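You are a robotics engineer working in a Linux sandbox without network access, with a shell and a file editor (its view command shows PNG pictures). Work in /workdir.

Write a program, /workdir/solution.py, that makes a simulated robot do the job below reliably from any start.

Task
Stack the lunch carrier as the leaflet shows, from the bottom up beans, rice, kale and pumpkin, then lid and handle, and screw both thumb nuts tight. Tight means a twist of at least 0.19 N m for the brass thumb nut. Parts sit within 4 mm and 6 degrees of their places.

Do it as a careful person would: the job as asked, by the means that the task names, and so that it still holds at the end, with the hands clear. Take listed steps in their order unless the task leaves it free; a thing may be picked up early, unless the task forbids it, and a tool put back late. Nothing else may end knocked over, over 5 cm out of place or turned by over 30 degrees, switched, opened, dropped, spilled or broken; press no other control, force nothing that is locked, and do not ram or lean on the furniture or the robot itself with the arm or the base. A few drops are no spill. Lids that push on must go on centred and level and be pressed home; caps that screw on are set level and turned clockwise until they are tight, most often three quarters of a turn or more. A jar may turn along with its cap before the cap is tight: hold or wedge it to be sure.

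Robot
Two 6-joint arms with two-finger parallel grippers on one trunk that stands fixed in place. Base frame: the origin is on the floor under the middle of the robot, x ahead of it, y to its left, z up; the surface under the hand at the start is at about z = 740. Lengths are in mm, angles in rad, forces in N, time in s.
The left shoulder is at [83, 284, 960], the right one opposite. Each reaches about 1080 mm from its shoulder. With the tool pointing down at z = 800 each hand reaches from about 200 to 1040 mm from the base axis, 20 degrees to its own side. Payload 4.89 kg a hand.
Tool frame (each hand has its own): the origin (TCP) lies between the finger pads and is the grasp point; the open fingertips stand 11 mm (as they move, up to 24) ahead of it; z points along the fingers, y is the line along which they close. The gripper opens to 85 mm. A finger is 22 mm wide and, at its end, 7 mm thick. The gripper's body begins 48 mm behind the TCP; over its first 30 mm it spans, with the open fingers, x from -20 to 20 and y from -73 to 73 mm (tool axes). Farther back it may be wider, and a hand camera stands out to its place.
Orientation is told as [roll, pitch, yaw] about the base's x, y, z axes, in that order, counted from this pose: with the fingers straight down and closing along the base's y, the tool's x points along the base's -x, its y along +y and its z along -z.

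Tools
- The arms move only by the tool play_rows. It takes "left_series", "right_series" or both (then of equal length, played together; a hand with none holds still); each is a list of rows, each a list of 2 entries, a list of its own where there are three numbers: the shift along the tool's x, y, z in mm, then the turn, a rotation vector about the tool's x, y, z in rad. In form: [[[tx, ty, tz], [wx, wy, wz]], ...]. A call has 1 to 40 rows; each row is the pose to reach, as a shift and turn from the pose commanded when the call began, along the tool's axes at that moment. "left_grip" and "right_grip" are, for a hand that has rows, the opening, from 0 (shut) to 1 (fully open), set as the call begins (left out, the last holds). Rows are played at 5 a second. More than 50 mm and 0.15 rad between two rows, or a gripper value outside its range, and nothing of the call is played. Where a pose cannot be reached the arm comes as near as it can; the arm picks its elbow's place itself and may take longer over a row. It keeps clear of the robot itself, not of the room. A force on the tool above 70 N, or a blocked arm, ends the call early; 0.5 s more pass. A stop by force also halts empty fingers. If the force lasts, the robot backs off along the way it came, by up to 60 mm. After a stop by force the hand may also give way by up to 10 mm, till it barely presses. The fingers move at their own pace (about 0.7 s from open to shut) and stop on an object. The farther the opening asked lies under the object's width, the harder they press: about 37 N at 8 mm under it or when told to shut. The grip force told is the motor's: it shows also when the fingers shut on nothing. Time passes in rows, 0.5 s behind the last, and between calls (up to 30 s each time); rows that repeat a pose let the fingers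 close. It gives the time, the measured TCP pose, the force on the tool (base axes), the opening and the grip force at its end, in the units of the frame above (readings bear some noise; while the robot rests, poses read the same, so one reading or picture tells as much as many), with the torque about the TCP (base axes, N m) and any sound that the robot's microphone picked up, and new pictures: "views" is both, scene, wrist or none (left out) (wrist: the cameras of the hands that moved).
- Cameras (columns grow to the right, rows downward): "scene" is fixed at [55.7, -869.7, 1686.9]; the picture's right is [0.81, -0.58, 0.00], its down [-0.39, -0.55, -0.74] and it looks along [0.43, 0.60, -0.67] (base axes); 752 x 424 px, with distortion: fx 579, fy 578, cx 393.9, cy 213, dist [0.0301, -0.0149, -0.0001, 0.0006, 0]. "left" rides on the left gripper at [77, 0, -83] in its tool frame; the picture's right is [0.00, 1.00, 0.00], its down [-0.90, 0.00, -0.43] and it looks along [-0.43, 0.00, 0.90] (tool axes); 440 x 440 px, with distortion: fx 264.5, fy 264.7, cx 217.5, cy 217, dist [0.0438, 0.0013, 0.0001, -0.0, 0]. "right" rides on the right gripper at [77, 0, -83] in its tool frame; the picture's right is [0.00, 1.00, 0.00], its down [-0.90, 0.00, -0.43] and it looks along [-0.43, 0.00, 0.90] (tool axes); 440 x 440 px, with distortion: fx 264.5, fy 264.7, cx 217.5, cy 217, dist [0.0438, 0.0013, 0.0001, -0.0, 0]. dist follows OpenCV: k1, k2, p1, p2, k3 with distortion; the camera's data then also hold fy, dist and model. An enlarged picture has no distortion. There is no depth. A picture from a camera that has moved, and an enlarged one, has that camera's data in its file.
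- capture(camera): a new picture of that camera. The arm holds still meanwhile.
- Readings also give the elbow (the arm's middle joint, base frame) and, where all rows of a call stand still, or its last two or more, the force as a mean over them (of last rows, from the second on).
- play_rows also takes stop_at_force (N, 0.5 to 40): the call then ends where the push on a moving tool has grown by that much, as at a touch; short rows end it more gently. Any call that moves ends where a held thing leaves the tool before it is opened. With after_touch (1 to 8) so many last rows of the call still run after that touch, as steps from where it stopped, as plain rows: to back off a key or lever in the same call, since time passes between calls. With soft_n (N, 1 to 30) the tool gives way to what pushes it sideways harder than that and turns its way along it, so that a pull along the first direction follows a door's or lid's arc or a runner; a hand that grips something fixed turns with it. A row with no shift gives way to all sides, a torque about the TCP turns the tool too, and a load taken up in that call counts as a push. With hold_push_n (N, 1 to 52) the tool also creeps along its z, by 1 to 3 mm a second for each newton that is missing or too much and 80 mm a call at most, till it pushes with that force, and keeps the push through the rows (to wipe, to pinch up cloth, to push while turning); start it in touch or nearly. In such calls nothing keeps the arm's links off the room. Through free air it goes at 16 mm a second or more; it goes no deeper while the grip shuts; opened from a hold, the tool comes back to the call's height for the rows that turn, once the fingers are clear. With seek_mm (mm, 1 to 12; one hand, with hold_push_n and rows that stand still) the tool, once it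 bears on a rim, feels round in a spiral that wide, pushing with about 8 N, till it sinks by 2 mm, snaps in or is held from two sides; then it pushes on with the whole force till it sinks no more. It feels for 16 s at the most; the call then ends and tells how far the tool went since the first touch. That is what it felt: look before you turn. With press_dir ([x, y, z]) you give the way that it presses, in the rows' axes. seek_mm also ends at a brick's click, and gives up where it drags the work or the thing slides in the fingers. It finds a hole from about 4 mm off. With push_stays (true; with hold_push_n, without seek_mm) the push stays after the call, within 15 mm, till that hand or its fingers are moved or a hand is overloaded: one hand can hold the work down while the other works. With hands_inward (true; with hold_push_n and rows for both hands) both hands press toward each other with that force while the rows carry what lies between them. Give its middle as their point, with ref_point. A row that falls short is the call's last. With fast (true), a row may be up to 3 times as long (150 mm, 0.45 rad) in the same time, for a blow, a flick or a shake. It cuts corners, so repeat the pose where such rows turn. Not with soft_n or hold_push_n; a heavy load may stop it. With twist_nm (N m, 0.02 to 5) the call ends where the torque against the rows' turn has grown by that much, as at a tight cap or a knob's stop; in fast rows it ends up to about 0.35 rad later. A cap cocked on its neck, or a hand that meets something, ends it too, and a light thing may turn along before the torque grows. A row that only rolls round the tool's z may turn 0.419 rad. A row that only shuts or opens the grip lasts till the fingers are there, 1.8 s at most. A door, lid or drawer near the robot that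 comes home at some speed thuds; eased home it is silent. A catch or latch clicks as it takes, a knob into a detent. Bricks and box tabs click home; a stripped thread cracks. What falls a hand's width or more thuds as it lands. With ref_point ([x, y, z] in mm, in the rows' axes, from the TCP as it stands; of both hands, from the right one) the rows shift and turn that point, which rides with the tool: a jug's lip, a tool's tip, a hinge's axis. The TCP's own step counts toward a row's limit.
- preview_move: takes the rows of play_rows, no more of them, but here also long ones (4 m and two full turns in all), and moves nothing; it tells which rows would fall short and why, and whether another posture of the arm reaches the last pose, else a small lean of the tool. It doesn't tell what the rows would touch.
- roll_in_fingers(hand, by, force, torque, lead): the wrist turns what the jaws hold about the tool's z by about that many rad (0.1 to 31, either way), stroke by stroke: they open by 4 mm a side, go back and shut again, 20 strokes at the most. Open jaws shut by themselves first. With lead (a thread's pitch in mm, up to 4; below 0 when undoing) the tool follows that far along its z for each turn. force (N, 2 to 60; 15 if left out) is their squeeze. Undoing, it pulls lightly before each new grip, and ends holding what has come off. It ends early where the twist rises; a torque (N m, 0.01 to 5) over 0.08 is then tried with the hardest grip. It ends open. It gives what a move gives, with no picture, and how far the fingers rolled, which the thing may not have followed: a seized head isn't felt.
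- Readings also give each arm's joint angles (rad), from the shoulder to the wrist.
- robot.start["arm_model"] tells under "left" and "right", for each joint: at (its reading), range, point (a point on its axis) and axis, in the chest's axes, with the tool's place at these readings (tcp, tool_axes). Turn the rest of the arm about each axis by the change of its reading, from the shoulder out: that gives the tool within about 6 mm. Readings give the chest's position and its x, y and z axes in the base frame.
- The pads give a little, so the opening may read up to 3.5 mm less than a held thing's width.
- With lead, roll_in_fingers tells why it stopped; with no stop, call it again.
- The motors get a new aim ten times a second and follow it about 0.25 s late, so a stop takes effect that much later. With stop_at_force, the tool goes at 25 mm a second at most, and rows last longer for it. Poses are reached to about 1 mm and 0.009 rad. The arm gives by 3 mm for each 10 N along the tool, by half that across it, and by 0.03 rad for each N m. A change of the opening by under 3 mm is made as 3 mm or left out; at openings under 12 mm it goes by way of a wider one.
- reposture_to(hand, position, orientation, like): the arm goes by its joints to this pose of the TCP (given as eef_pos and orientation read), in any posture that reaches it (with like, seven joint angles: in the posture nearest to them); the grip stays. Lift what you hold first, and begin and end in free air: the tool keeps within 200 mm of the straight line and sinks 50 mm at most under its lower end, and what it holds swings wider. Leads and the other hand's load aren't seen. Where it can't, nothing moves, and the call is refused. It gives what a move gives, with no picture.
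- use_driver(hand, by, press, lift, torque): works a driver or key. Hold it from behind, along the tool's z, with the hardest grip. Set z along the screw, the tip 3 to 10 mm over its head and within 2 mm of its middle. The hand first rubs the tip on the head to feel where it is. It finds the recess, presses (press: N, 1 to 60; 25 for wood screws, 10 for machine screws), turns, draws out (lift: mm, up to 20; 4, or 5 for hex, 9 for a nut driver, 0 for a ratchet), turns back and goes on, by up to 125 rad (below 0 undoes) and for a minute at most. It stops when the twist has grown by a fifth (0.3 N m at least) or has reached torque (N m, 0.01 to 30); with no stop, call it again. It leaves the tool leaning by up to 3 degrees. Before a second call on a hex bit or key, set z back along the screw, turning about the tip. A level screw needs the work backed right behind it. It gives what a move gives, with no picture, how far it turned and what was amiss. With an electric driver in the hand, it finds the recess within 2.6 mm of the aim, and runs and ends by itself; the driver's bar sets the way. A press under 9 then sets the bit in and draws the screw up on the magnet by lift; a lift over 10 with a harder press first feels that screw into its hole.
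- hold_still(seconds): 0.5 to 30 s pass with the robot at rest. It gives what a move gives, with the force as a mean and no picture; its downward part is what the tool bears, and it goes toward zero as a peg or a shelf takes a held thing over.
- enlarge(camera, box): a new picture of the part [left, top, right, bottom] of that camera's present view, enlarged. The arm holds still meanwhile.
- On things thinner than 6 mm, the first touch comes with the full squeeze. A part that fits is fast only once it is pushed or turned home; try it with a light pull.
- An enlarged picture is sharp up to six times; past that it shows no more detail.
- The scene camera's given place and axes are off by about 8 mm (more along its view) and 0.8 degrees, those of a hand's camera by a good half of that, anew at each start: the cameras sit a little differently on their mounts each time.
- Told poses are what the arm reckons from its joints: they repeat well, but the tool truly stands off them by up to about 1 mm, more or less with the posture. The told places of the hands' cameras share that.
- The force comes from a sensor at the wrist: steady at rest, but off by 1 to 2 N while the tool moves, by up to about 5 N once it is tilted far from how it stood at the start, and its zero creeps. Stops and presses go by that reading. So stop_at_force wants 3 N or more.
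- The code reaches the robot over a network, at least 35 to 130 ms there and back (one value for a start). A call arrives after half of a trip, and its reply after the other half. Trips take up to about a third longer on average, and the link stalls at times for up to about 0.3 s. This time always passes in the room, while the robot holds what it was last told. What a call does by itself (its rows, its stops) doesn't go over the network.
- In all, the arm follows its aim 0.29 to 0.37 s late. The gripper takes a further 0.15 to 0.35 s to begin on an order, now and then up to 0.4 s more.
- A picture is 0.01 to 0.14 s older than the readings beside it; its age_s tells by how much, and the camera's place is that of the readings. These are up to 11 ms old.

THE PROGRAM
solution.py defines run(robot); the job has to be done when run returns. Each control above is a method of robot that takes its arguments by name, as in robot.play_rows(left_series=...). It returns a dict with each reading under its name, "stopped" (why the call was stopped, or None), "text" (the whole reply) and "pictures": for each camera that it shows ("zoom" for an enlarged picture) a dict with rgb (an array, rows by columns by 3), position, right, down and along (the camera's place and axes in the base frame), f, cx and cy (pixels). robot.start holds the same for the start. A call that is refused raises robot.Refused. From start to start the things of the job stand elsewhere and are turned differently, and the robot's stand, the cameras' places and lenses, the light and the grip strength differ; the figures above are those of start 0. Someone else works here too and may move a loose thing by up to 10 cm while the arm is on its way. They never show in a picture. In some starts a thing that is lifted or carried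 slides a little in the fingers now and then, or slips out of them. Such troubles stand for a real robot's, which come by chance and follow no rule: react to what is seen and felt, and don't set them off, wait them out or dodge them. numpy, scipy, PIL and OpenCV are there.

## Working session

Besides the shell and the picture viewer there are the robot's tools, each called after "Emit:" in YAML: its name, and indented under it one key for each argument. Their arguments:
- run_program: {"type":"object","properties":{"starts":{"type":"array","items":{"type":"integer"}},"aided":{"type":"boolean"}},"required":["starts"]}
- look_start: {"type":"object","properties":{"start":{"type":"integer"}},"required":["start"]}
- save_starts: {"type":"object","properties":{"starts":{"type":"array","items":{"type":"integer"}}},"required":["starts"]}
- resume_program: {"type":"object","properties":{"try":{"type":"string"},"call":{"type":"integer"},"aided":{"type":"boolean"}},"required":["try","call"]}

Start 0 reads:
clock: 0.0
left_eef_pos: [533.8, 362.8, 1025.8]
left_orientation: [0.0, 0.0, 0.0]
left_contact_force: [0.0, 0.0, 0.0]
left_moment: [0.0, 0.0, 0.0]
left_finger_gap: 85.2
left_grip_force: 0.1
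left_joint angles: [-0.164, -0.038, 0.0, 1.911, 1.873, 1.571, -0.164]
left_elbow: [45.0, 410.1, 1384.9]
right_eef_pos: [610.2, -78.1, 1045.5]
right_orientation: [0.0, 0.0, 0.0]
right_contact_force: [0.0, 0.0, 0.0]
right_moment: [0.0, 0.0, 0.0]
right_finger_gap: 85.2
right_grip_force: 0.1
right_joint angles: [0.347, 0.356, 0.0, 1.396, 1.752, 1.571, 0.347]
right_elbow: [196.9, -362.9, 1358.0]
chest position: [0.1, 0.0, 960.1]
chest axes: [[1.0, -0.0002, 0.0], [0.0002, 1.0, 0.0], [0.0, 0.0, 1.0]]
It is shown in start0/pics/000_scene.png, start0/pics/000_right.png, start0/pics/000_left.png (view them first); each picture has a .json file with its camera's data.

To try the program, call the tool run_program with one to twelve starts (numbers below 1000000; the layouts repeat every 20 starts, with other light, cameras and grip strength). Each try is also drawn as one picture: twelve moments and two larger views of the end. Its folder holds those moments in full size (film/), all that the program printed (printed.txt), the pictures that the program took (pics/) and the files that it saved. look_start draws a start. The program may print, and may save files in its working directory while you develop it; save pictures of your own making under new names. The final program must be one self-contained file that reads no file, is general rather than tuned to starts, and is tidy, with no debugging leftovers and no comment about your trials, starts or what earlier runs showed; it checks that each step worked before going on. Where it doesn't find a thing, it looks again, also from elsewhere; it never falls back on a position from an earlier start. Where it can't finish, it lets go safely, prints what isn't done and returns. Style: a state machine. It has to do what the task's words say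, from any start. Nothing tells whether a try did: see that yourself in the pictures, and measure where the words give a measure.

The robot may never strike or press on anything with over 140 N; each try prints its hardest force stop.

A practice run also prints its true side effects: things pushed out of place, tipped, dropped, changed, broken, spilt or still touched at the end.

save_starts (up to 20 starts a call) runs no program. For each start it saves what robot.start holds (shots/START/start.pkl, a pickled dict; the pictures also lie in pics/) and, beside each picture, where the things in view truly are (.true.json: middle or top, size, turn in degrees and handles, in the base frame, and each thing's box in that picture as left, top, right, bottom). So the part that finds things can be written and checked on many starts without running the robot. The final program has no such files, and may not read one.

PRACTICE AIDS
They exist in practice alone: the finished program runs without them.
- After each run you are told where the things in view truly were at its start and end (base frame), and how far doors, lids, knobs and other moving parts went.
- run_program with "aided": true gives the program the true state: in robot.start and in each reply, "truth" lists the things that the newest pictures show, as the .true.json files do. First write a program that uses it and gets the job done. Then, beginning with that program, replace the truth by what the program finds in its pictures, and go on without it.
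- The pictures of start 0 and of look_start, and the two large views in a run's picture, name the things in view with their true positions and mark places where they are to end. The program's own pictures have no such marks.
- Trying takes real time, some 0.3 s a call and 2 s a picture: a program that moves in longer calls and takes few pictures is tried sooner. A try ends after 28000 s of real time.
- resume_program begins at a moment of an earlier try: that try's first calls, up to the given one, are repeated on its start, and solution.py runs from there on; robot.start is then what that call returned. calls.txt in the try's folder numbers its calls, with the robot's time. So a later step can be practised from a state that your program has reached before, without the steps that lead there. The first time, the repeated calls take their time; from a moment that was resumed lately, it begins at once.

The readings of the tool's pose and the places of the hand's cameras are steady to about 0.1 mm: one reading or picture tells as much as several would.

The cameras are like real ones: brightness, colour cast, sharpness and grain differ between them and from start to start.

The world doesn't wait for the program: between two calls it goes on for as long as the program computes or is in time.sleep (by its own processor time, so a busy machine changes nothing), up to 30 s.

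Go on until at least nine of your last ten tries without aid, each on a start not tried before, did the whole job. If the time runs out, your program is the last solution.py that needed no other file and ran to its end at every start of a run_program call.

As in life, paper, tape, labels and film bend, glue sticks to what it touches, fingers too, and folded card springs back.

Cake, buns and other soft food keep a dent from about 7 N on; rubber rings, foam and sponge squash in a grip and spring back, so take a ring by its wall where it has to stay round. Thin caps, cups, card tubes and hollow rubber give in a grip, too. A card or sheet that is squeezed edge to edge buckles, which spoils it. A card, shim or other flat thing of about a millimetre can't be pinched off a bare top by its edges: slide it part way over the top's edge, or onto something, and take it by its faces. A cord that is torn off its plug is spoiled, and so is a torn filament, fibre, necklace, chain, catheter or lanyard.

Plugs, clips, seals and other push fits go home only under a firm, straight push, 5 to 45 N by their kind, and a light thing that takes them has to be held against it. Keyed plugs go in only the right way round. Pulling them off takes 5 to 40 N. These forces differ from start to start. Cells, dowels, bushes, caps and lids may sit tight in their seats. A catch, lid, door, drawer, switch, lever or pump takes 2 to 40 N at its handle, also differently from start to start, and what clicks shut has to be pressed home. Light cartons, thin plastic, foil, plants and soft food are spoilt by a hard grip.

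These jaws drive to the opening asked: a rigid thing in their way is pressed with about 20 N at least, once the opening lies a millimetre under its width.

```bash
cd /workdir && ls -laR . | head -50 && cat start0/pics/*.json; nproc; free -g; python3 -c "import numpy, scipy, cv2, PIL, sys; print(sys.version, numpy.__version__, scipy.__version__, cv2.__version__, PIL.__version__)"
```

```text
.:
total 16
drwxr-xr-x  4 agent agent 4096 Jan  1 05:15 .
drwxr-xr-x 22 root  root  4096 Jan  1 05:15 ..
drwxr-xr-x  2 agent agent 4096 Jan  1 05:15 pics
drwxr-xr-x  3 agent agent 4096 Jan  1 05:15 start0

./pics:
total 8
drwxr-xr-x 2 agent agent 4096 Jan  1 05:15 .
drwxr-xr-x 4 agent agent 4096 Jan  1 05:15 ..

./start0:
total 12
drwxr-xr-x 3 agent agent 4096 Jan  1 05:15 .
drwxr-xr-x 4 agent agent 4096 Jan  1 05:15 ..
drwxr-xr-x 2 agent agent 4096 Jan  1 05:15 pics

./start0/pics:
total 980
drwxr-xr-x 2 agent agent   4096 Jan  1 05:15 .
drwxr-xr-x 3 agent agent   4096 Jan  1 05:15 ..
-rw-r--r-- 1 agent agent    269 Jan  1  1970 000_left.json
-rw-r--r-- 1 agent agent 227642 Jan  1  1970 000_left.png
-rw-r--r-- 1 agent agent    270 Jan  1  1970 000_right.json
-rw-r--r-- 1 agent agent 259319 Jan  1  1970 000_right.png
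-rw-r--r-- 1 agent agent    274 Jan  1  1970 000_scene.json
-rw-r--r-- 1 agent agent 488167 Jan  1  1970 000_scene.png
{"position": [456.7, 362.7, 1109.5], "right": [0.0011, 1.0, -0.0002], "down": [0.9023, -0.001, 0.4312], "along": [0.4312, -0.0007, -0.9023], "f": 264.5, "cx": 217.5, "cy": 217.0, "fy": 264.7, "dist": [0.0438, 0.0013, 0.0001, -0.0, 0], "model": "radial", "age_s": 0.136}{"position": [534.1, -78.8, 1128.4], "right": [0.0003, 1.0, -0.0003], "down": [0.9022, -0.0001, 0.4313], "along": [0.4313, -0.0004, -0.9022], "f": 264.5, "cx": 217.5, "cy": 217.0, "fy": 264.7, "dist": [0.0438, 0.0013, 0.0001, -0.0, 0], "model": "radial", "age_s": 0.131}{"position": [55.7, -869.7, 1686.9], "right": [0.8124, -0.5832, 0.0], "down": [-0.3912, -0.545, -0.7416], "along": [0.4325, 0.6024, -0.6708], "f": 579.0, "cx": 393.9, "cy": 213.0, "fy": 578.0, "dist": [0.0301, -0.0149, -0.0001, 0.0006, 0], "model": "radial", "age_s": 0.113}2
               total        used        free      shared  buff/cache   available
Mem:               3           0           3           0           0           3
Swap:              0           0           0
3.13.15 (main, Aug  5 2026, 12:25:43) [GCC 15.3.0] 2.3.5 1.16.1 4.12.0 12.3.0
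```

View /workdir/start0/pics/000_scene.png

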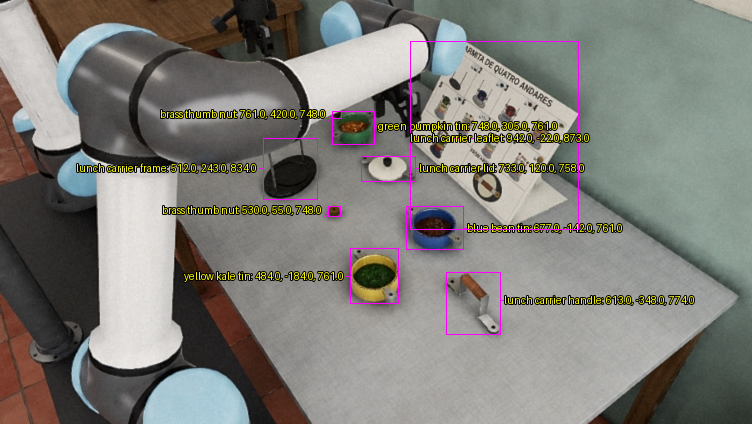

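View /workdir/start0/pics/000_right.png

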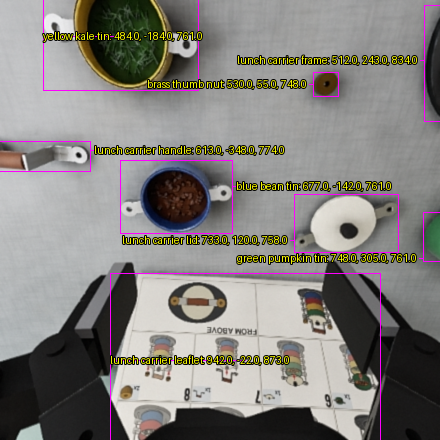

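View /workdir/start0/pics/000_left.png

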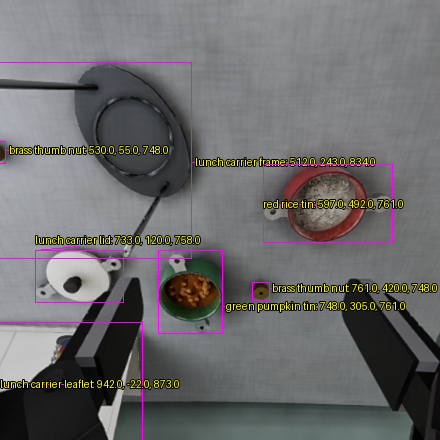

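Emit:
save_starts:
  starts: [0,1,2,3,4,5,6,7,8,9,10,11,12,13,14,15,16,17,18,19]

```text
shots/0: start.pkl, pics/000_scene.true.json, pics/000_right.true.json, pics/000_left.true.json
shots/1: start.pkl, pics/000_scene.true.json, pics/000_right.true.json, pics/000_left.true.json
shots/2: start.pkl, pics/000_scene.true.json, pics/000_right.true.json, pics/000_left.true.json
shots/3: start.pkl, pics/000_scene.true.json, pics/000_right.true.json, pics/000_left.true.json
shots/4: start.pkl, pics/000_scene.true.json, pics/000_right.true.json, pics/000_left.true.json
shots/5: start.pkl, pics/000_scene.true.json, pics/000_right.true.json, pics/000_left.true.json
shots/6: start.pkl, pics/000_scene.true.json, pics/000_right.true.json, pics/000_left.true.json
shots/7: start.pkl, pics/000_scene.true.json, pics/000_right.true.json, pics/000_left.true.json
shots/8: start.pkl, pics/000_scene.true.json, pics/000_right.true.json, pics/000_left.true.json
shots/9: start.pkl, pics/000_scene.true.json, pics/000_right.true.json, pics/000_left.true.json
shots/10: start.pkl, pics/000_scene.true.json, pics/000_right.true.json, pics/000_left.true.json
shots/11: start.pkl, pics/000_scene.true.json, pics/000_right.true.json, pics/000_left.true.json
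shots/12: start.pkl, pics/000_scene.true.json, pics/000_right.true.json, pics/000_left.true.json
shots/13: start.pkl, pics/000_scene.true.json, pics/000_right.true.json, pics/000_left.true.json
shots/14: start.pkl, pics/000_scene.true.json, pics/000_right.true.json, pics/000_left.true.json
shots/15: start.pkl, pics/000_scene.true.json, pics/000_right.true.json, pics/000_left.true.json
shots/16: start.pkl, pics/000_scene.true.json, pics/000_right.true.json, pics/000_left.true.json
shots/17: start.pkl, pics/000_scene.true.json, pics/000_right.true.json, pics/000_left.true.json
shots/18: start.pkl, pics/000_scene.true.json, pics/000_right.true.json, pics/000_left.true.json
shots/19: start.pkl, pics/000_scene.true.json, pics/000_right.true.json, pics/000_left.true.json
```

```bash
cd /workdir && ls -R shots/0; cat shots/0/pics/000_scene.true.json; echo; cat shots/0/pics/000_left.true.json; python3 -c "
import pickle
d=pickle.load(open('shots/0/start.pkl','rb'))
for k,v in d.items():
    if k=='pictures':
        for c,p in v.items(): print(c,{a:(b if a!='rgb' else b.shape) for a,b in p.items()})
    else: print(k,v)
"
```

```text
shots/0:
pics
start.pkl

shots/0/pics:
000_left.json
000_left.png
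000_left.true.json
000_right.json
000_right.png
000_right.true.json
000_scene.json
000_scene.png
000_scene.true.json
{"time_s": 0.0, "things": [{"name": "lunch carrier frame", "centre": [512.0, 243.0, 834.0], "size": [176.0, 120.0, 189.0], "yaw": -148.0, "tilt": 0, "foot_top_z": [740.0, 929.0], "box": [263, 138, 317, 199]}, {"name": "blue bean tin", "centre": [677.0, -142.0, 761.0], "size": [161.0, 100.0, 42.0], "yaw": -80.0, "tilt": 0, "foot_top_z": [740.0, 782.0], "box": [406, 206, 463, 249]}, {"name": "red rice tin", "centre": [597.0, 492.0, 761.0], "size": [161.0, 100.0, 42.0], "yaw": 95.0, "tilt": 0, "foot_top_z": [740.0, 782.0]}, {"name": "yellow kale tin", "centre": [484.0, -184.0, 761.0], "size": [161.0, 100.0, 42.0], "yaw": -96.0, "tilt": 0, "foot_top_z": [740.0, 782.0], "box": [350, 248, 398, 303]}, {"name": "green pumpkin tin", "centre": [748.0, 305.0, 761.0], "size": [161.0, 100.0, 42.0], "yaw": -166.0, "tilt": 0, "foot_top_z": [740.0, 782.0], "box": [332, 111, 374, 144]}, {"name": "lunch carrier lid", "centre": [733.0, 120.0, 758.0], "size": [161.0, 100.0, 36.0], "yaw": -66.0, "tilt": 0, "foot_top_z": [740.0, 776.0], "box": [361, 156, 415, 181]}, {"name": "lunch carrier handle", "centre": [613.0, -348.0, 774.0], "size": [161.0, 23.0, 68.0], "yaw": 86.0, "tilt": 0, "foot_top_z": [740.0, 808.0], "box": [446, 272, 500, 334]}, {"name": "brass thumb nut", "centre": [761.0, 420.0, 748.0], "size": [26.0, 26.0, 17.0], "yaw": -148.0, "tilt": 0, "foot_top_z": [740.0, 757.0], "box": [332, 111, 341, 118]}, {"name": "brass thumb nut", "centre": [530.0, 55.0, 748.0], "size": [26.0, 26.0, 17.0], "yaw": 22.0, "tilt": 0, "foot_top_z": [740.0, 757.0], "box": [328, 206, 340, 216]}, {"name": "lunch carrier leaflet", "centre": [942.0, -22.0, 873.0], "size": [420.0, 193.0, 265.0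], "yaw": -94.0, "tilt": 0, "foot_top_z": [740.0, 1005.0], "box": [410, 41, 578, 229]}]}
{"time_s": 0.0, "things": [{"name": "lunch carrier frame", "centre": [512.0, 243.0, 834.0], "size": [176.0, 120.0, 189.0], "yaw": -148.0, "tilt": 0, "foot_top_z": [740.0, 929.0], "box": [-10, 62, 191, 258]}, {"name": "blue bean tin", "centre": [677.0, -142.0, 761.0], "size": [161.0, 100.0, 42.0], "yaw": -80.0, "tilt": 0, "foot_top_z": [740.0, 782.0]}, {"name": "red rice tin", "centre": [597.0, 492.0, 761.0], "size": [161.0, 100.0, 42.0], "yaw": 95.0, "tilt": 0, "foot_top_z": [740.0, 782.0], "box": [263, 164, 392, 242]}, {"name": "yellow kale tin", "centre": [484.0, -184.0, 761.0], "size": [161.0, 100.0, 42.0], "yaw": -96.0, "tilt": 0, "foot_top_z": [740.0, 782.0]}, {"name": "green pumpkin tin", "centre": [748.0, 305.0, 761.0], "size": [161.0, 100.0, 42.0], "yaw": -166.0, "tilt": 0, "foot_top_z": [740.0, 782.0], "box": [158, 250, 222, 333]}, {"name": "lunch carrier lid", "centre": [733.0, 120.0, 758.0], "size": [161.0, 100.0, 36.0], "yaw": -66.0, "tilt": 0, "foot_top_z": [740.0, 776.0], "box": [35, 250, 123, 302]}, {"name": "lunch carrier handle", "centre": [613.0, -348.0, 774.0], "size": [161.0, 23.0, 68.0], "yaw": 86.0, "tilt": 0, "foot_top_z": [740.0, 808.0]}, {"name": "brass thumb nut", "centre": [761.0, 420.0, 748.0], "size": [26.0, 26.0, 17.0], "yaw": -148.0, "tilt": 0, "foot_top_z": [740.0, 757.0], "box": [252, 282, 269, 300]}, {"name": "brass thumb nut", "centre": [530.0, 55.0, 748.0], "size": [26.0, 26.0, 17.0], "yaw": 22.0, "tilt": 0, "foot_top_z": [740.0, 757.0], "box": [-8, 141, 5, 163]}, {"name": "lunch carrier leaflet", "centre": [942.0, -22.0, 873.0], "size": [420.0, 193.0, 265.0], "yaw": -94.0, "tilt": 0, "foot_top_z": [740.0, 1005.0], "box": [-14, 322, 142, 449]}]}stopped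 None
text clock: 0.0
left_eef_pos: [533.8, 362.8, 1025.8]
left_orientation: [0.0, 0.0, 0.0]
left_contact_force: [0.0, 0.0, 0.0]
left_moment: [0.0, 0.0, 0.0]
left_finger_gap: 85.2
left_grip_force: 0.1
left_joint angles: [-0.164, -0.038, 0.0, 1.911, 1.873, 1.571, -0.164]
left_elbow: [45.0, 410.1, 1384.9]
right_eef_pos: [610.2, -78.1, 1045.5]
right_orientation: [0.0, 0.0, 0.0]
right_contact_force: [0.0, 0.0, 0.0]
right_moment: [0.0, 0.0, 0.0]
right_finger_gap: 85.2
right_grip_force: 0.1
right_joint angles: [0.347, 0.356, 0.0, 1.396, 1.752, 1.571, 0.347]
right_elbow: [196.9, -362.9, 1358.0]
chest position: [0.1, 0.0, 960.1]
chest axes: [[1.0, -0.0002, 0.0], [0.0002, 1.0, 0.0], [0.0, 0.0, 1.0]]
clock 0.0
left_eef_pos [533.8, 362.8, 1025.8]
left_orientation [0.0, 0.0, 0.0]
left_contact_force [0.0, 0.0, 0.0]
left_moment [0.0, 0.0, 0.0]
left_finger_gap 85.2
left_grip_force 0.1
left_joint angles [-0.164, -0.038, 0.0, 1.911, 1.873, 1.571, -0.164]
left_elbow [45.0, 410.1, 1384.9]
right_eef_pos [610.2, -78.1, 1045.5]
right_orientation [0.0, 0.0, 0.0]
right_contact_force [0.0, 0.0, 0.0]
right_moment [0.0, 0.0, 0.0]
right_finger_gap 85.2
right_grip_force 0.1
right_joint angles [0.347, 0.356, 0.0, 1.396, 1.752, 1.571, 0.347]
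right_elbow [196.9, -362.9, 1358.0]
chest position [0.1, 0.0, 960.1]
chest axes [[1.0, -0.0002, 0.0], [0.0002, 1.0, 0.0], [0.0, 0.0, 1.0]]
scene {'position': array([  55.7, -869.7, 1686.9]), 'right': array([ 0.8124, -0.5832,  0.    ]), 'down': array([-0.3912, -0.545 , -0.7416]), 'along': array([ 0.4325,  0.6024, -0.6708]), 'f': 579.0, 'cx': 393.9, 'cy': 213.0, 'fy': 578.0, 'dist': array([ 0.0301, -0.0149, -0.0001,  0.0006,  0.    ]), 'model': 'radial', 'age_s': 0.113, 'rgb': (424, 752, 3)}
right {'position': array([ 534.1,  -78.8, 1128.4]), 'right': array([ 3.e-04,  1.e+00, -3.e-04]), 'down': array([ 9.022e-01, -1.000e-04,  4.313e-01]), 'along': array([ 4.313e-01, -4.000e-04, -9.022e-01]), 'f': 264.5, 'cx': 217.5, 'cy': 217.0, 'fy': 264.7, 'dist': array([ 0.0438,  0.0013,  0.0001, -0.    ,  0.    ]), 'model': 'radial', 'age_s': 0.131, 'rgb': (440, 440, 3)}
left {'position': array([ 456.7,  362.7, 1109.5]), 'right': array([ 1.1e-03,  1.0e+00, -2.0e-04]), 'down': array([ 0.9023, -0.001 ,  0.4312]), 'along': array([ 4.312e-01, -7.000e-04, -9.023e-01]), 'f': 264.5, 'cx': 217.5, 'cy': 217.0, 'fy': 264.7, 'dist': array([ 0.0438,  0.0013,  0.0001, -0.    ,  0.    ]), 'model': 'radial', 'age_s': 0.136, 'rgb': (440, 440, 3)}
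arm_model {'left': {'at': [-0.16424, -0.03822, 0.0, 1.91166, 1.87361, 1.57115, -0.16476], 'range': [[-2.96706, 2.96706], [-1.65806, 1.95477], [0.0, 0.0], [0.03491, 2.86234], [-1.15192, 4.76475], [-2.96706, 2.96706], [-3.05433, 3.05433]], 'point': [[60.0, 420.0, 0.0], [82.6, 283.9, 0.0], [82.6, 283.9, 0.0], [45.1, 410.4, 424.7], [414.3, 471.6, 307.9], [435.0, 346.3, 307.9], [533.7, 362.7, 207.9]], 'axis': [[0.0, 0.0, -1.0], [-0.1636, 0.9865, 0.0], [0.0, 0.0, 0.0], [-0.1636, 0.9865, 0.0], [0.1636, -0.9865, 0.0], [0.9865, 0.1636, 0.0002], [-0.0002, -0.0003, 1.0]], 'slides': [False, False, False, False, False, False, False], 'tcp': [533.7, 362.8, 65.9], 'tool_axes': [[-1.0, 0.0005, -0.0002], [0.0005, 1.0, 0.0003], [0.0002, 0.0003, -1.0]]}, 'right': {'at': [0.34784, 0.3564, 0.0, 1.39609, 1.75301, 1.5708, 0.34802], 'range': [[-2.96706, 2.96706], [-1.65806, 1.95477], [0.0, 0.0], [0.03491, 2.86234], [-1.15192, 4.76475], [-2.96706, 2.96706], [-3.05433, 3.05433]], 'point': [[60.0, -420.0, 0.0], [13.0, -290.3, 0.0], [13.0, -290.3, 0.0], [197.0, -362.9, 398.3], [559.5, -231.4, 327.4], [516.2, -112.0, 327.4], [610.2, -77.9, 227.5]], 'axis': [[0.0, 0.0, 1.0], [-0.341, 0.9401, 0.0], [0.0, 0.0, 0.0], [-0.341, 0.9401, 0.0], [0.341, -0.9401, 0.0], [-0.9401, -0.341, -0.0004], [0.0004, 0.0002, -1.0]], 'slides': [False, False, False, False, False, False, False], 'tcp': [610.3, -77.9, 85.4], 'tool_axes': [[-1.0, 0.0, -0.0004], [0.0, 1.0, 0.0002], [0.0004, 0.0002, -1.0]]}}
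```

```bash
cd /workdir && python3 -c "
import json,pickle
for s in range(20):
    t=json.load(open(f'shots/{s}/pics/000_scene.true.json'))
    d=pickle.load(open(f'shots/{s}/start.pkl','rb'))
    print('start',s, 'L',d['left_eef_pos'],d['left_orientation'],'R',d['right_eef_pos'],d['right_orientation'],'chest',d['chest position'], 'scene',d['pictures']['scene']['position'])
    for th in t['things']:
        print('   ',th['name'].ljust(24),th['centre'],th['size'],th['yaw'],th['tilt'],th['foot_top_z'], 'box' in th)
"
```

```text
start 0 L [533.8, 362.8, 1025.8] [0.0, 0.0, 0.0] R [610.2, -78.1, 1045.5] [0.0, 0.0, 0.0] chest [0.1, 0.0, 960.1] scene [  55.7 -869.7 1686.9]
    lunch carrier frame      [512.0, 243.0, 834.0] [176.0, 120.0, 189.0] -148.0 0 [740.0, 929.0] True
    blue bean tin            [677.0, -142.0, 761.0] [161.0, 100.0, 42.0] -80.0 0 [740.0, 782.0] True
    red rice tin             [597.0, 492.0, 761.0] [161.0, 100.0, 42.0] 95.0 0 [740.0, 782.0] False
    yellow kale tin          [484.0, -184.0, 761.0] [161.0, 100.0, 42.0] -96.0 0 [740.0, 782.0] True
    green pumpkin tin        [748.0, 305.0, 761.0] [161.0, 100.0, 42.0] -166.0 0 [740.0, 782.0] True
    lunch carrier lid        [733.0, 120.0, 758.0] [161.0, 100.0, 36.0] -66.0 0 [740.0, 776.0] True
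    lunch carrier handle     [613.0, -348.0, 774.0] [161.0, 23.0, 68.0] 86.0 0 [740.0, 808.0] True
    brass thumb nut          [761.0, 420.0, 748.0] [26.0, 26.0, 17.0] -148.0 0 [740.0, 757.0] True
    brass thumb nut          [530.0, 55.0, 748.0] [26.0, 26.0, 17.0] 22.0 0 [740.0, 757.0] True
    lunch carrier leaflet    [942.0, -22.0, 873.0] [420.0, 193.0, 265.0] -94.0 0 [740.0, 1005.0] True
start 1 L [514.5, 222.6, 1084.7] [0.0, 0.0, 0.0] R [572.9, -177.2, 1038.1] [0.0, 0.002, 0.0] chest [0.0, 0.1, 959.9] scene [  35.5 -716.1 1473.5]
    lunch carrier frame      [503.0, 3.0, 834.0] [176.0, 120.0, 189.0] -87.0 0 [740.0, 929.0] True
    blue bean tin            [714.0, -241.0, 761.0] [161.0, 100.0, 42.0] -104.0 0 [740.0, 782.0] True
    red rice tin             [461.0, 326.0, 761.0] [161.0, 100.0, 42.0] -68.0 0 [740.0, 782.0] True
    yellow kale tin          [516.0, -222.0, 761.0] [161.0, 100.0, 42.0] 135.0 0 [740.0, 782.0] True
    green pumpkin tin        [619.0, 215.0, 761.0] [161.0, 100.0, 42.0] -102.0 0 [740.0, 782.0] True
    lunch carrier lid        [726.0, 11.0, 758.0] [161.0, 100.0, 36.0] -86.0 0 [740.0, 776.0] True
    lunch carrier handle     [683.0, -468.0, 774.0] [161.0, 23.0, 68.0] -39.0 0 [740.0, 808.0] True
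    brass thumb nut          [779.0, 236.0, 748.0] [26.0, 26.0, 17.0] 124.0 0 [740.0, 757.0] True
    brass thumb nut          [773.0, 303.0, 748.0] [26.0, 26.0, 17.0] 47.0 0 [740.0, 757.0] True
    lunch carrier leaflet    [914.0, -48.0, 873.0] [420.0, 193.0, 265.0] -90.0 0 [740.0, 1005.0] True
start 2 L [540.1, 251.9, 1013.0] [0.0, 0.0, 0.001] R [543.1, -138.9, 1021.9] [0.0, 0.0, 0.0] chest [-0.1, 0.2, 960.0] scene [ 489.2 -683.7 1628.7]
    lunch carrier frame      [544.0, -45.0, 834.0] [176.0, 120.0, 189.0] 114.0 0 [740.0, 929.0] True
    blue bean tin            [753.0, -187.0, 761.0] [161.0, 100.0, 42.0] -67.0 0 [740.0, 782.0] True
    red rice tin             [630.0, 212.0, 761.0] [161.0, 100.0, 42.0] 165.0 0 [740.0, 782.0] True
    yellow kale tin          [554.0, -306.0, 761.0] [161.0, 100.0, 42.0] 173.0 0 [740.0, 782.0] True
    green pumpkin tin        [908.0, 320.0, 761.0] [161.0, 100.0, 42.0] 169.0 0 [740.0, 782.0] True
    lunch carrier lid        [758.0, 36.0, 758.0] [161.0, 100.0, 36.0] 102.0 0 [740.0, 776.0] True
    lunch carrier handle     [921.0, -368.0, 774.0] [161.0, 23.0, 68.0] 72.0 0 [740.0, 808.0] True
    brass thumb nut          [672.0, 350.0, 748.0] [26.0, 26.0, 17.0] 170.0 0 [740.0, 757.0] True
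    brass thumb nut          [755.0, 306.0, 748.0] [26.0, 26.0, 17.0] 2.0 0 [740.0, 757.0] True
start 3 L [619.3, 314.2, 1010.8] [0.0, 0.0, 0.002] R [583.8, -199.3, 1044.2] [0.0, 0.0, 0.0] chest [0.0, -0.0, 959.9] scene [ 360.5  110.3 1802.9]
    lunch carrier frame      [573.0, -57.0, 834.0] [176.0, 120.0, 189.0] 174.0 0 [740.0, 929.0] True
    blue bean tin            [781.0, -365.0, 761.0] [161.0, 100.0, 42.0] 175.0 0 [740.0, 782.0] True
    red rice tin             [588.0, 205.0, 761.0] [161.0, 100.0, 42.0] -61.0 0 [740.0, 782.0] True
    yellow kale tin          [535.0, -267.0, 761.0] [161.0, 100.0, 42.0] -82.0 0 [740.0, 782.0] True
    green pumpkin tin        [760.0, 208.0, 761.0] [161.0, 100.0, 42.0] -106.0 0 [740.0, 782.0] True
    lunch carrier lid        [773.0, -163.0, 758.0] [161.0, 100.0, 36.0] 105.0 0 [740.0, 776.0] True
    lunch carrier handle     [575.0, -395.0, 774.0] [161.0, 23.0, 68.0] -175.0 0 [740.0, 808.0] True
    brass thumb nut          [902.0, 181.0, 748.0] [26.0, 26.0, 17.0] 122.0 0 [740.0, 757.0] True
    brass thumb nut          [643.0, 357.0, 748.0] [26.0, 26.0, 17.0] -89.0 0 [740.0, 757.0] True
start 4 L [624.0, 268.5, 1053.7] [0.0, 0.0, 0.0] R [517.5, -215.5, 1022.3] [0.0, 0.0, 0.0] chest [0.1, -0.0, 960.0] scene [ 164.   306.  1691.3]
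    lunch carrier frame      [547.0, -143.0, 834.0] [176.0, 120.0, 189.0] 50.0 0 [740.0, 929.0] True
    blue bean tin            [655.0, -432.0, 761.0] [161.0, 100.0, 42.0] -81.0 0 [740.0, 782.0] True
    red rice tin             [725.0, 56.0, 761.0] [161.0, 100.0, 42.0] -177.0 0 [740.0, 782.0] True
    yellow kale tin          [430.0, -379.0, 761.0] [161.0, 100.0, 42.0] -60.0 0 [740.0, 782.0] True
    green pumpkin tin        [702.0, 319.0, 761.0] [161.0, 100.0, 42.0] -23.0 0 [740.0, 782.0] True
    lunch carrier lid        [736.0, -107.0, 758.0] [161.0, 100.0, 36.0] -75.0 0 [740.0, 776.0] True
    lunch carrier handle     [770.0, -310.0, 774.0] [161.0, 23.0, 68.0] -101.0 0 [740.0, 808.0] True
    brass thumb nut          [463.0, 115.0, 748.0] [26.0, 26.0, 17.0] 135.0 0 [740.0, 757.0] True
    brass thumb nut          [652.0, 191.0, 748.0] [26.0, 26.0, 17.0] -24.0 0 [740.0, 757.0] True
start 5 L [591.1, 182.0, 1021.1] [0.0, 0.0, 0.001] R [652.3, -234.9, 1043.3] [0.0, 0.0, 0.0] chest [0.2, -0.0, 960.1] scene [ 297.1 -843.7 1499.3]
    lunch carrier frame      [612.0, -63.0, 834.0] [176.0, 120.0, 189.0] 7.0 0 [740.0, 929.0] True
    blue bean tin            [797.0, -357.0, 761.0] [161.0, 100.0, 42.0] 115.0 0 [740.0, 782.0] True
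    red rice tin             [567.0, 120.0, 761.0] [161.0, 100.0, 42.0] 170.0 0 [740.0, 782.0] True
    yellow kale tin          [516.0, -224.0, 761.0] [161.0, 100.0, 42.0] -13.0 0 [740.0, 782.0] True
    green pumpkin tin        [811.0, 152.0, 761.0] [161.0, 100.0, 42.0] -71.0 0 [740.0, 782.0] True
    lunch carrier lid        [812.0, -143.0, 758.0] [161.0, 100.0, 36.0] -108.0 0 [740.0, 776.0] True
    lunch carrier handle     [742.0, -561.0, 774.0] [161.0, 23.0, 68.0] -144.0 0 [740.0, 808.0] True
    brass thumb nut          [729.0, 340.0, 748.0] [26.0, 26.0, 17.0] -26.0 0 [740.0, 757.0] True
    brass thumb nut          [863.0, 277.0, 748.0] [26.0, 26.0, 17.0] -142.0 0 [740.0, 757.0] True
    lunch carrier leaflet    [1028.0, -105.0, 873.0] [420.0, 193.0, 265.0] -85.0 0 [740.0, 1005.0] True
start 6 L [655.4, 377.3, 983.8] [-0.002, 0.0, -0.002] R [657.1, -231.8, 993.5] [0.0, 0.0, 0.0] chest [-0.1, -0.0, 960.0] scene [ 397.3  -83.4 1919.4]
    lunch carrier frame      [597.0, 37.0, 834.0] [176.0, 120.0, 189.0] -115.0 0 [740.0, 929.0] True
    blue bean tin            [807.0, -223.0, 761.0] [161.0, 100.0, 42.0] 179.0 0 [740.0, 782.0] True
    red rice tin             [508.0, 394.0, 761.0] [161.0, 100.0, 42.0] 132.0 0 [740.0, 782.0] True
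    yellow kale tin          [520.0, -233.0, 761.0] [161.0, 100.0, 42.0] 74.0 0 [740.0, 782.0] True
    green pumpkin tin        [763.0, 137.0, 761.0] [161.0, 100.0, 42.0] -85.0 0 [740.0, 782.0] True
    lunch carrier lid        [783.0, -52.0, 758.0] [161.0, 100.0, 36.0] -86.0 0 [740.0, 776.0] True
    lunch carrier handle     [900.0, -379.0, 774.0] [161.0, 23.0, 68.0] -12.0 0 [740.0, 808.0] True
    brass thumb nut          [854.0, 124.0, 748.0] [26.0, 26.0, 17.0] -138.0 0 [740.0, 757.0] True
    brass thumb nut          [869.0, 214.0, 748.0] [26.0, 26.0, 17.0] 147.0 0 [740.0, 757.0] True
    lunch carrier leaflet    [1009.0, -87.0, 873.0] [420.0, 193.0, 265.0] -88.0 0 [740.0, 1005.0] True
start 7 L [711.0, 289.9, 1007.2] [0.002, 0.0, -0.003] R [690.9, -307.9, 1007.1] [-0.005, 0.0, 0.0] chest [-0.1, -0.0, 960.1] scene [ 414.6 -197.7 1894.3]
    lunch carrier frame      [554.0, -51.0, 834.0] [176.0, 120.0, 189.0] -10.0 0 [740.0, 929.0] True
    blue bean tin            [788.0, -238.0, 761.0] [161.0, 100.0, 42.0] 103.0 0 [740.0, 782.0] True
    red rice tin             [569.0, 178.0, 761.0] [161.0, 100.0, 42.0] 69.0 0 [740.0, 782.0] True
    yellow kale tin          [517.0, -274.0, 761.0] [161.0, 100.0, 42.0] -104.0 0 [740.0, 782.0] True
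    green pumpkin tin        [748.0, 216.0, 761.0] [161.0, 100.0, 42.0] -81.0 0 [740.0, 782.0] True
    lunch carrier lid        [770.0, -38.0, 758.0] [161.0, 100.0, 36.0] -13.0 0 [740.0, 776.0] True
    lunch carrier handle     [785.0, -495.0, 774.0] [161.0, 23.0, 68.0] -136.0 0 [740.0, 808.0] True
    brass thumb nut          [777.0, 399.0, 748.0] [26.0, 26.0, 17.0] -105.0 0 [740.0, 757.0] True
    brass thumb nut          [542.0, 360.0, 748.0] [26.0, 26.0, 17.0] -47.0 0 [740.0, 757.0] True
    lunch carrier leaflet    [1006.0, -67.0, 873.0] [420.0, 193.0, 265.0] -88.0 0 [740.0, 1005.0] True
start 8 L [653.1, 461.0, 995.9] [0.0, 0.0, 0.0] R [543.5, -137.6, 1012.0] [0.0, 0.0, 0.0] chest [-0.1, 0.1, 959.9] scene [ 363.5 -778.2 1438.5]
    lunch carrier frame      [514.0, 16.0, 834.0] [176.0, 120.0, 189.0] -127.0 0 [740.0, 929.0] True
    blue bean tin            [782.0, -188.0, 761.0] [161.0, 100.0, 42.0] 14.0 0 [740.0, 782.0] True
    red rice tin             [605.0, 271.0, 761.0] [161.0, 100.0, 42.0] 169.0 0 [740.0, 782.0] True
    yellow kale tin          [557.0, -237.0, 761.0] [161.0, 100.0, 42.0] -148.0 0 [740.0, 782.0] True
    green pumpkin tin        [802.0, 225.0, 761.0] [161.0, 100.0, 42.0] -79.0 0 [740.0, 782.0] True
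    lunch carrier lid        [721.0, -8.0, 758.0] [161.0, 100.0, 36.0] 132.0 0 [740.0, 776.0] True
    lunch carrier handle     [597.0, -427.0, 774.0] [161.0, 23.0, 68.0] -116.0 0 [740.0, 808.0] True
    brass thumb nut          [854.0, 354.0, 748.0] [26.0, 26.0, 17.0] -101.0 0 [740.0, 757.0] True
    brass thumb nut          [759.0, 400.0, 748.0] [26.0, 26.0, 17.0] 87.0 0 [740.0, 757.0] True
start 9 L [589.5, 404.0, 1059.3] [0.0, 0.0, 0.0] R [539.2, -153.0, 985.3] [0.0, 0.0, 0.0] chest [-0.1, 0.0, 960.0] scene [   60.6 -1262.7  1856.7]
    lunch carrier frame      [518.0, 71.0, 834.0] [176.0, 120.0, 189.0] -167.0 0 [740.0, 929.0] True
    blue bean tin            [692.0, -95.0, 761.0] [161.0, 100.0, 42.0] -85.0 0 [740.0, 782.0] True
    red rice tin             [447.0, 224.0, 761.0] [161.0, 100.0, 42.0] -1.0 0 [740.0, 782.0] True
    yellow kale tin          [550.0, -118.0, 761.0] [161.0, 100.0, 42.0] 76.0 0 [740.0, 782.0] True
    green pumpkin tin        [734.0, 318.0, 761.0] [161.0, 100.0, 42.0] -79.0 0 [740.0, 782.0] False
    lunch carrier lid        [737.0, 108.0, 758.0] [161.0, 100.0, 36.0] -92.0 0 [740.0, 776.0] True
    lunch carrier handle     [528.0, -329.0, 774.0] [161.0, 23.0, 68.0] 133.0 0 [740.0, 808.0] True
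    brass thumb nut          [594.0, 256.0, 748.0] [26.0, 26.0, 17.0] 62.0 0 [740.0, 757.0] True
    brass thumb nut          [510.0, 365.0, 748.0] [26.0, 26.0, 17.0] -149.0 0 [740.0, 757.0] True
start 10 L [588.5, 402.0, 1020.3] [0.0, 0.0, 0.0] R [597.2, -174.7, 1079.8] [0.0, 0.0, 0.0] chest [-0.0, 0.0, 959.9] scene [ 302.9   -3.  1759.1]
    lunch carrier frame      [472.0, 41.0, 834.0] [176.0, 120.0, 189.0] -29.0 0 [740.0, 929.0] True
    blue bean tin            [694.0, -153.0, 761.0] [161.0, 100.0, 42.0] 163.0 0 [740.0, 782.0] True
    red rice tin             [581.0, 253.0, 761.0] [161.0, 100.0, 42.0] -89.0 0 [740.0, 782.0] True
    yellow kale tin          [438.0, -178.0, 761.0] [161.0, 100.0, 42.0] -177.0 0 [740.0, 782.0] True
    green pumpkin tin        [752.0, 267.0, 761.0] [161.0, 100.0, 42.0] -83.0 0 [740.0, 782.0] True
    lunch carrier lid        [750.0, 49.0, 758.0] [161.0, 100.0, 36.0] -91.0 0 [740.0, 776.0] True
    lunch carrier handle     [560.0, -276.0, 774.0] [161.0, 23.0, 68.0] -12.0 0 [740.0, 808.0] True
    brass thumb nut          [494.0, 290.0, 748.0] [26.0, 26.0, 17.0] -102.0 0 [740.0, 757.0] True
    brass thumb nut          [628.0, 425.0, 748.0] [26.0, 26.0, 17.0] -18.0 0 [740.0, 757.0] True
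start 11 L [546.6, 354.8, 995.8] [0.0, 0.0, 0.0] R [550.6, -105.7, 1038.9] [0.0, 0.0, 0.0] chest [-0.0, 0.1, 960.0] scene [-134.1  939.  2260.4]
    lunch carrier frame      [543.0, 86.0, 834.0] [176.0, 120.0, 189.0] -95.0 0 [740.0, 929.0] True
    blue bean tin            [695.0, -82.0, 761.0] [161.0, 100.0, 42.0] -86.0 0 [740.0, 782.0] True
    red rice tin             [467.0, 269.0, 761.0] [161.0, 100.0, 42.0] -175.0 0 [740.0, 782.0] True
    yellow kale tin          [459.0, -166.0, 761.0] [161.0, 100.0, 42.0] -169.0 0 [740.0, 782.0] True
    green pumpkin tin        [661.0, 324.0, 761.0] [161.0, 100.0, 42.0] -75.0 0 [740.0, 782.0] True
    lunch carrier lid        [731.0, 117.0, 758.0] [161.0, 100.0, 36.0] -78.0 0 [740.0, 776.0] False
    lunch carrier handle     [811.0, -206.0, 774.0] [161.0, 23.0, 68.0] 10.0 0 [740.0, 808.0] True
    brass thumb nut          [753.0, 497.0, 748.0] [26.0, 26.0, 17.0] 112.0 0 [740.0, 757.0] True
    brass thumb nut          [615.0, 458.0, 748.0] [26.0, 26.0, 17.0] 107.0 0 [740.0, 757.0] True
    lunch carrier leaflet    [935.0, 209.0, 873.0] [420.0, 193.0, 265.0] -83.0 0 [740.0, 1005.0] True
start 12 L [640.5, 462.4, 1004.8] [-0.002, 0.0, 0.0] R [532.2, -175.9, 1000.7] [0.0, 0.0, 0.0] chest [0.1, -0.0, 960.0] scene [ 172.1  498.8 1685.7]
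    lunch carrier frame      [550.0, 54.0, 834.0] [176.0, 120.0, 189.0] 96.0 0 [740.0, 929.0] True
    blue bean tin            [710.0, -161.0, 761.0] [161.0, 100.0, 42.0] -89.0 0 [740.0, 782.0] True
    red rice tin             [393.0, 263.0, 761.0] [161.0, 100.0, 42.0] 44.0 0 [740.0, 782.0] True
    yellow kale tin          [463.0, -157.0, 761.0] [161.0, 100.0, 42.0] 44.0 0 [740.0, 782.0] True
    green pumpkin tin        [665.0, 276.0, 761.0] [161.0, 100.0, 42.0] -84.0 0 [740.0, 782.0] True
    lunch carrier lid        [745.0, 73.0, 758.0] [161.0, 100.0, 36.0] -18.0 0 [740.0, 776.0] True
    lunch carrier handle     [489.0, -362.0, 774.0] [161.0, 23.0, 68.0] 114.0 0 [740.0, 808.0] True
    brass thumb nut          [729.0, 444.0, 748.0] [26.0, 26.0, 17.0] -168.0 0 [740.0, 757.0] True
    brass thumb nut          [766.0, 300.0, 748.0] [26.0, 26.0, 17.0] -7.0 0 [740.0, 757.0] True
start 13 L [544.2, 319.6, 1029.9] [0.0, 0.0, -0.002] R [552.7, -92.4, 985.0] [0.0, 0.0, 0.0] chest [0.0, -0.0, 960.0] scene [ 180.9 -169.3 2154.5]
    lunch carrier frame      [531.0, 22.0, 834.0] [176.0, 120.0, 189.0] 117.0 0 [740.0, 929.0] True
    blue bean tin            [732.0, -141.0, 761.0] [161.0, 100.0, 42.0] -87.0 0 [740.0, 782.0] True
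    red rice tin             [530.0, 279.0, 761.0] [161.0, 100.0, 42.0] -39.0 0 [740.0, 782.0] True
    yellow kale tin          [529.0, -223.0, 761.0] [161.0, 100.0, 42.0] 132.0 0 [740.0, 782.0] True
    green pumpkin tin        [704.0, 271.0, 761.0] [161.0, 100.0, 42.0] 91.0 0 [740.0, 782.0] True
    lunch carrier lid        [718.0, 69.0, 758.0] [161.0, 100.0, 36.0] -94.0 0 [740.0, 776.0] True
    lunch carrier handle     [739.0, -315.0, 774.0] [161.0, 23.0, 68.0] -21.0 0 [740.0, 808.0] True
    brass thumb nut          [628.0, 493.0, 748.0] [26.0, 26.0, 17.0] -78.0 0 [740.0, 757.0] True
    brass thumb nut          [515.0, 451.0, 748.0] [26.0, 26.0, 17.0] 163.0 0 [740.0, 757.0] True
start 14 L [529.0, 185.4, 998.9] [0.0, 0.0, 0.0] R [532.2, -175.5, 1062.9] [0.0, 0.0, 0.0] chest [0.0, 0.1, 960.1] scene [ 358.1 -821.6 1984.8]
    lunch carrier frame      [640.0, -79.0, 834.0] [176.0, 120.0, 189.0] 170.0 0 [740.0, 929.0] True
    blue bean tin            [805.0, -296.0, 761.0] [161.0, 100.0, 42.0] -87.0 0 [740.0, 782.0] True
    red rice tin             [717.0, 177.0, 761.0] [161.0, 100.0, 42.0] -179.0 0 [740.0, 782.0] True
    yellow kale tin          [527.0, -343.0, 761.0] [161.0, 100.0, 42.0] -62.0 0 [740.0, 782.0] True
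    green pumpkin tin        [958.0, 216.0, 761.0] [161.0, 100.0, 42.0] 2.0 0 [740.0, 782.0] True
    lunch carrier lid        [827.0, -30.0, 758.0] [161.0, 100.0, 36.0] -83.0 0 [740.0, 776.0] True
    lunch carrier handle     [720.0, -541.0, 774.0] [161.0, 23.0, 68.0] 101.0 0 [740.0, 808.0] True
    brass thumb nut          [770.0, 364.0, 748.0] [26.0, 26.0, 17.0] 34.0 0 [740.0, 757.0] True
    brass thumb nut          [734.0, 311.0, 748.0] [26.0, 26.0, 17.0] -103.0 0 [740.0, 757.0] True
start 15 L [576.8, 342.5, 1030.9] [0.0, 0.0, 0.0] R [541.6, -145.2, 1066.4] [0.002, 0.0, -0.002] chest [-0.0, 0.3, 960.1] scene [ 429.3 -211.  1819.7]
    lunch carrier frame      [513.0, 13.0, 834.0] [176.0, 120.0, 189.0] -25.0 0 [740.0, 929.0] True
    blue bean tin            [787.0, -251.0, 761.0] [161.0, 100.0, 42.0] -90.0 0 [740.0, 782.0] True
    red rice tin             [843.0, 331.0, 761.0] [161.0, 100.0, 42.0] 153.0 0 [740.0, 782.0] True
    yellow kale tin          [596.0, -203.0, 761.0] [161.0, 100.0, 42.0] -88.0 0 [740.0, 782.0] True
    green pumpkin tin        [770.0, 124.0, 761.0] [161.0, 100.0, 42.0] -99.0 0 [740.0, 782.0] True
    lunch carrier lid        [789.0, -65.0, 758.0] [161.0, 100.0, 36.0] -83.0 0 [740.0, 776.0] True
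    lunch carrier handle     [708.0, -429.0, 774.0] [161.0, 23.0, 68.0] -164.0 0 [740.0, 808.0] True
    brass thumb nut          [610.0, 273.0, 748.0] [26.0, 26.0, 17.0] 10.0 0 [740.0, 757.0] True
    brass thumb nut          [598.0, 400.0, 748.0] [26.0, 26.0, 17.0] -97.0 0 [740.0, 757.0] True
start 16 L [579.9, 247.4, 1031.7] [0.0, 0.0, 0.0] R [575.0, -286.3, 1051.0] [0.0, 0.0, 0.0] chest [-0.1, 0.2, 960.1] scene [ 283.  -814.5 1377.6]
    lunch carrier frame      [680.0, -103.0, 834.0] [176.0, 120.0, 189.0] -22.0 0 [740.0, 929.0] True
    blue bean tin            [891.0, -292.0, 761.0] [161.0, 100.0, 42.0] 10.0 0 [740.0, 782.0] True
    red rice tin             [651.0, 114.0, 761.0] [161.0, 100.0, 42.0] -57.0 0 [740.0, 782.0] True
    yellow kale tin          [565.0, -303.0, 761.0] [161.0, 100.0, 42.0] -151.0 0 [740.0, 782.0] True
    green pumpkin tin        [853.0, 61.0, 761.0] [161.0, 100.0, 42.0] -177.0 0 [740.0, 782.0] True
    lunch carrier lid        [917.0, -121.0, 758.0] [161.0, 100.0, 36.0] -88.0 0 [740.0, 776.0] True
    lunch carrier handle     [814.0, -510.0, 774.0] [161.0, 23.0, 68.0] -37.0 0 [740.0, 808.0] True
    brass thumb nut          [909.0, 156.0, 748.0] [26.0, 26.0, 17.0] -8.0 0 [740.0, 757.0] True
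    brass thumb nut          [828.0, 162.0, 748.0] [26.0, 26.0, 17.0] 34.0 0 [740.0, 757.0] True
start 17 L [643.0, 264.7, 985.2] [0.0, 0.0, 0.0] R [542.6, -140.0, 1063.6] [0.0, 0.0, 0.0] chest [-0.1, 0.1, 960.0] scene [ 318.7  -29.8 1801.2]
    lunch carrier frame      [642.0, -14.0, 834.0] [176.0, 120.0, 189.0] 9.0 0 [740.0, 929.0] True
    blue bean tin            [859.0, -223.0, 761.0] [161.0, 100.0, 42.0] -167.0 0 [740.0, 782.0] True
    red rice tin             [511.0, 207.0, 761.0] [161.0, 100.0, 42.0] 94.0 0 [740.0, 782.0] True
    yellow kale tin          [552.0, -210.0, 761.0] [161.0, 100.0, 42.0] 118.0 0 [740.0, 782.0] True
    green pumpkin tin        [805.0, 291.0, 761.0] [161.0, 100.0, 42.0] 92.0 0 [740.0, 782.0] True
    lunch carrier lid        [862.0, 44.0, 758.0] [161.0, 100.0, 36.0] 91.0 0 [740.0, 776.0] True
    lunch carrier handle     [730.0, -442.0, 774.0] [161.0, 23.0, 68.0] 23.0 0 [740.0, 808.0] True
    brass thumb nut          [759.0, 141.0, 748.0] [26.0, 26.0, 17.0] -122.0 0 [740.0, 757.0] True
    brass thumb nut          [610.0, 206.0, 748.0] [26.0, 26.0, 17.0] 7.0 0 [740.0, 757.0] True
start 18 L [503.1, 478.4, 1091.5] [0.0, 0.0, 0.0] R [556.4, -61.3, 1045.9] [0.0, 0.0, 0.0] chest [-0.0, 0.2, 960.0] scene [ 404.3  210.9 1852.8]
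    lunch carrier frame      [470.0, 109.0, 834.0] [176.0, 120.0, 189.0] -29.0 0 [740.0, 929.0] True
    blue bean tin            [726.0, -90.0, 761.0] [161.0, 100.0, 42.0] -107.0 0 [740.0, 782.0] True
    red rice tin             [648.0, 295.0, 761.0] [161.0, 100.0, 42.0] -89.0 0 [740.0, 782.0] True
    yellow kale tin          [477.0, -130.0, 761.0] [161.0, 100.0, 42.0] 115.0 0 [740.0, 782.0] True
    green pumpkin tin        [747.0, 522.0, 761.0] [161.0, 100.0, 42.0] -22.0 0 [740.0, 782.0] True
    lunch carrier lid        [740.0, 100.0, 758.0] [161.0, 100.0, 36.0] -87.0 0 [740.0, 776.0] True
    lunch carrier handle     [684.0, -233.0, 774.0] [161.0, 23.0, 68.0] 12.0 0 [740.0, 808.0] True
    brass thumb nut          [815.0, 293.0, 748.0] [26.0, 26.0, 17.0] -25.0 0 [740.0, 757.0] True
    brass thumb nut          [452.0, 249.0, 748.0] [26.0, 26.0, 17.0] -72.0 0 [740.0, 757.0] True
start 19 L [508.0, 390.3, 1086.0] [0.0, 0.002, 0.0] R [607.3, -145.7, 1045.9] [0.0, 0.0, 0.0] chest [-0.1, 0.1, 960.1] scene [  77.4 -998.7 1579.4]
    lunch carrier frame      [613.0, 123.0, 834.0] [176.0, 120.0, 189.0] -5.0 0 [740.0, 929.0] True
    blue bean tin            [749.0, -166.0, 761.0] [161.0, 100.0, 42.0] 178.0 0 [740.0, 782.0] True
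    red rice tin             [672.0, 454.0, 761.0] [161.0, 100.0, 42.0] 179.0 0 [740.0, 782.0] True
    yellow kale tin          [900.0, -332.0, 761.0] [161.0, 100.0, 42.0] 107.0 0 [740.0, 782.0] True
    green pumpkin tin        [853.0, 263.0, 761.0] [161.0, 100.0, 42.0] -74.0 0 [740.0, 782.0] True
    lunch carrier lid        [813.0, 61.0, 758.0] [161.0, 100.0, 36.0] -7.0 0 [740.0, 776.0] True
    lunch carrier handle     [653.0, -378.0, 774.0] [161.0, 23.0, 68.0] 60.0 0 [740.0, 808.0] True
    brass thumb nut          [675.0, 238.0, 748.0] [26.0, 26.0, 17.0] 60.0 0 [740.0, 757.0] True
    brass thumb nut          [804.0, 402.0, 748.0] [26.0, 26.0, 17.0] -22.0 0 [740.0, 757.0] True
```

```bash
cd /workdir && mkdir -p v && python3 -c "
from PIL import Image
for k in range(4):
    im=Image.new('RGB',(752*2,424*3))
    for i in range(5):
        s=k*5+i
        im.paste(Image.open(f'shots/{s}/pics/000_scene.png'),((i%2)*752,(i//2)*424))
    im.save(f'v/scenes{k}.png')
"
```

```text
(no output)
```

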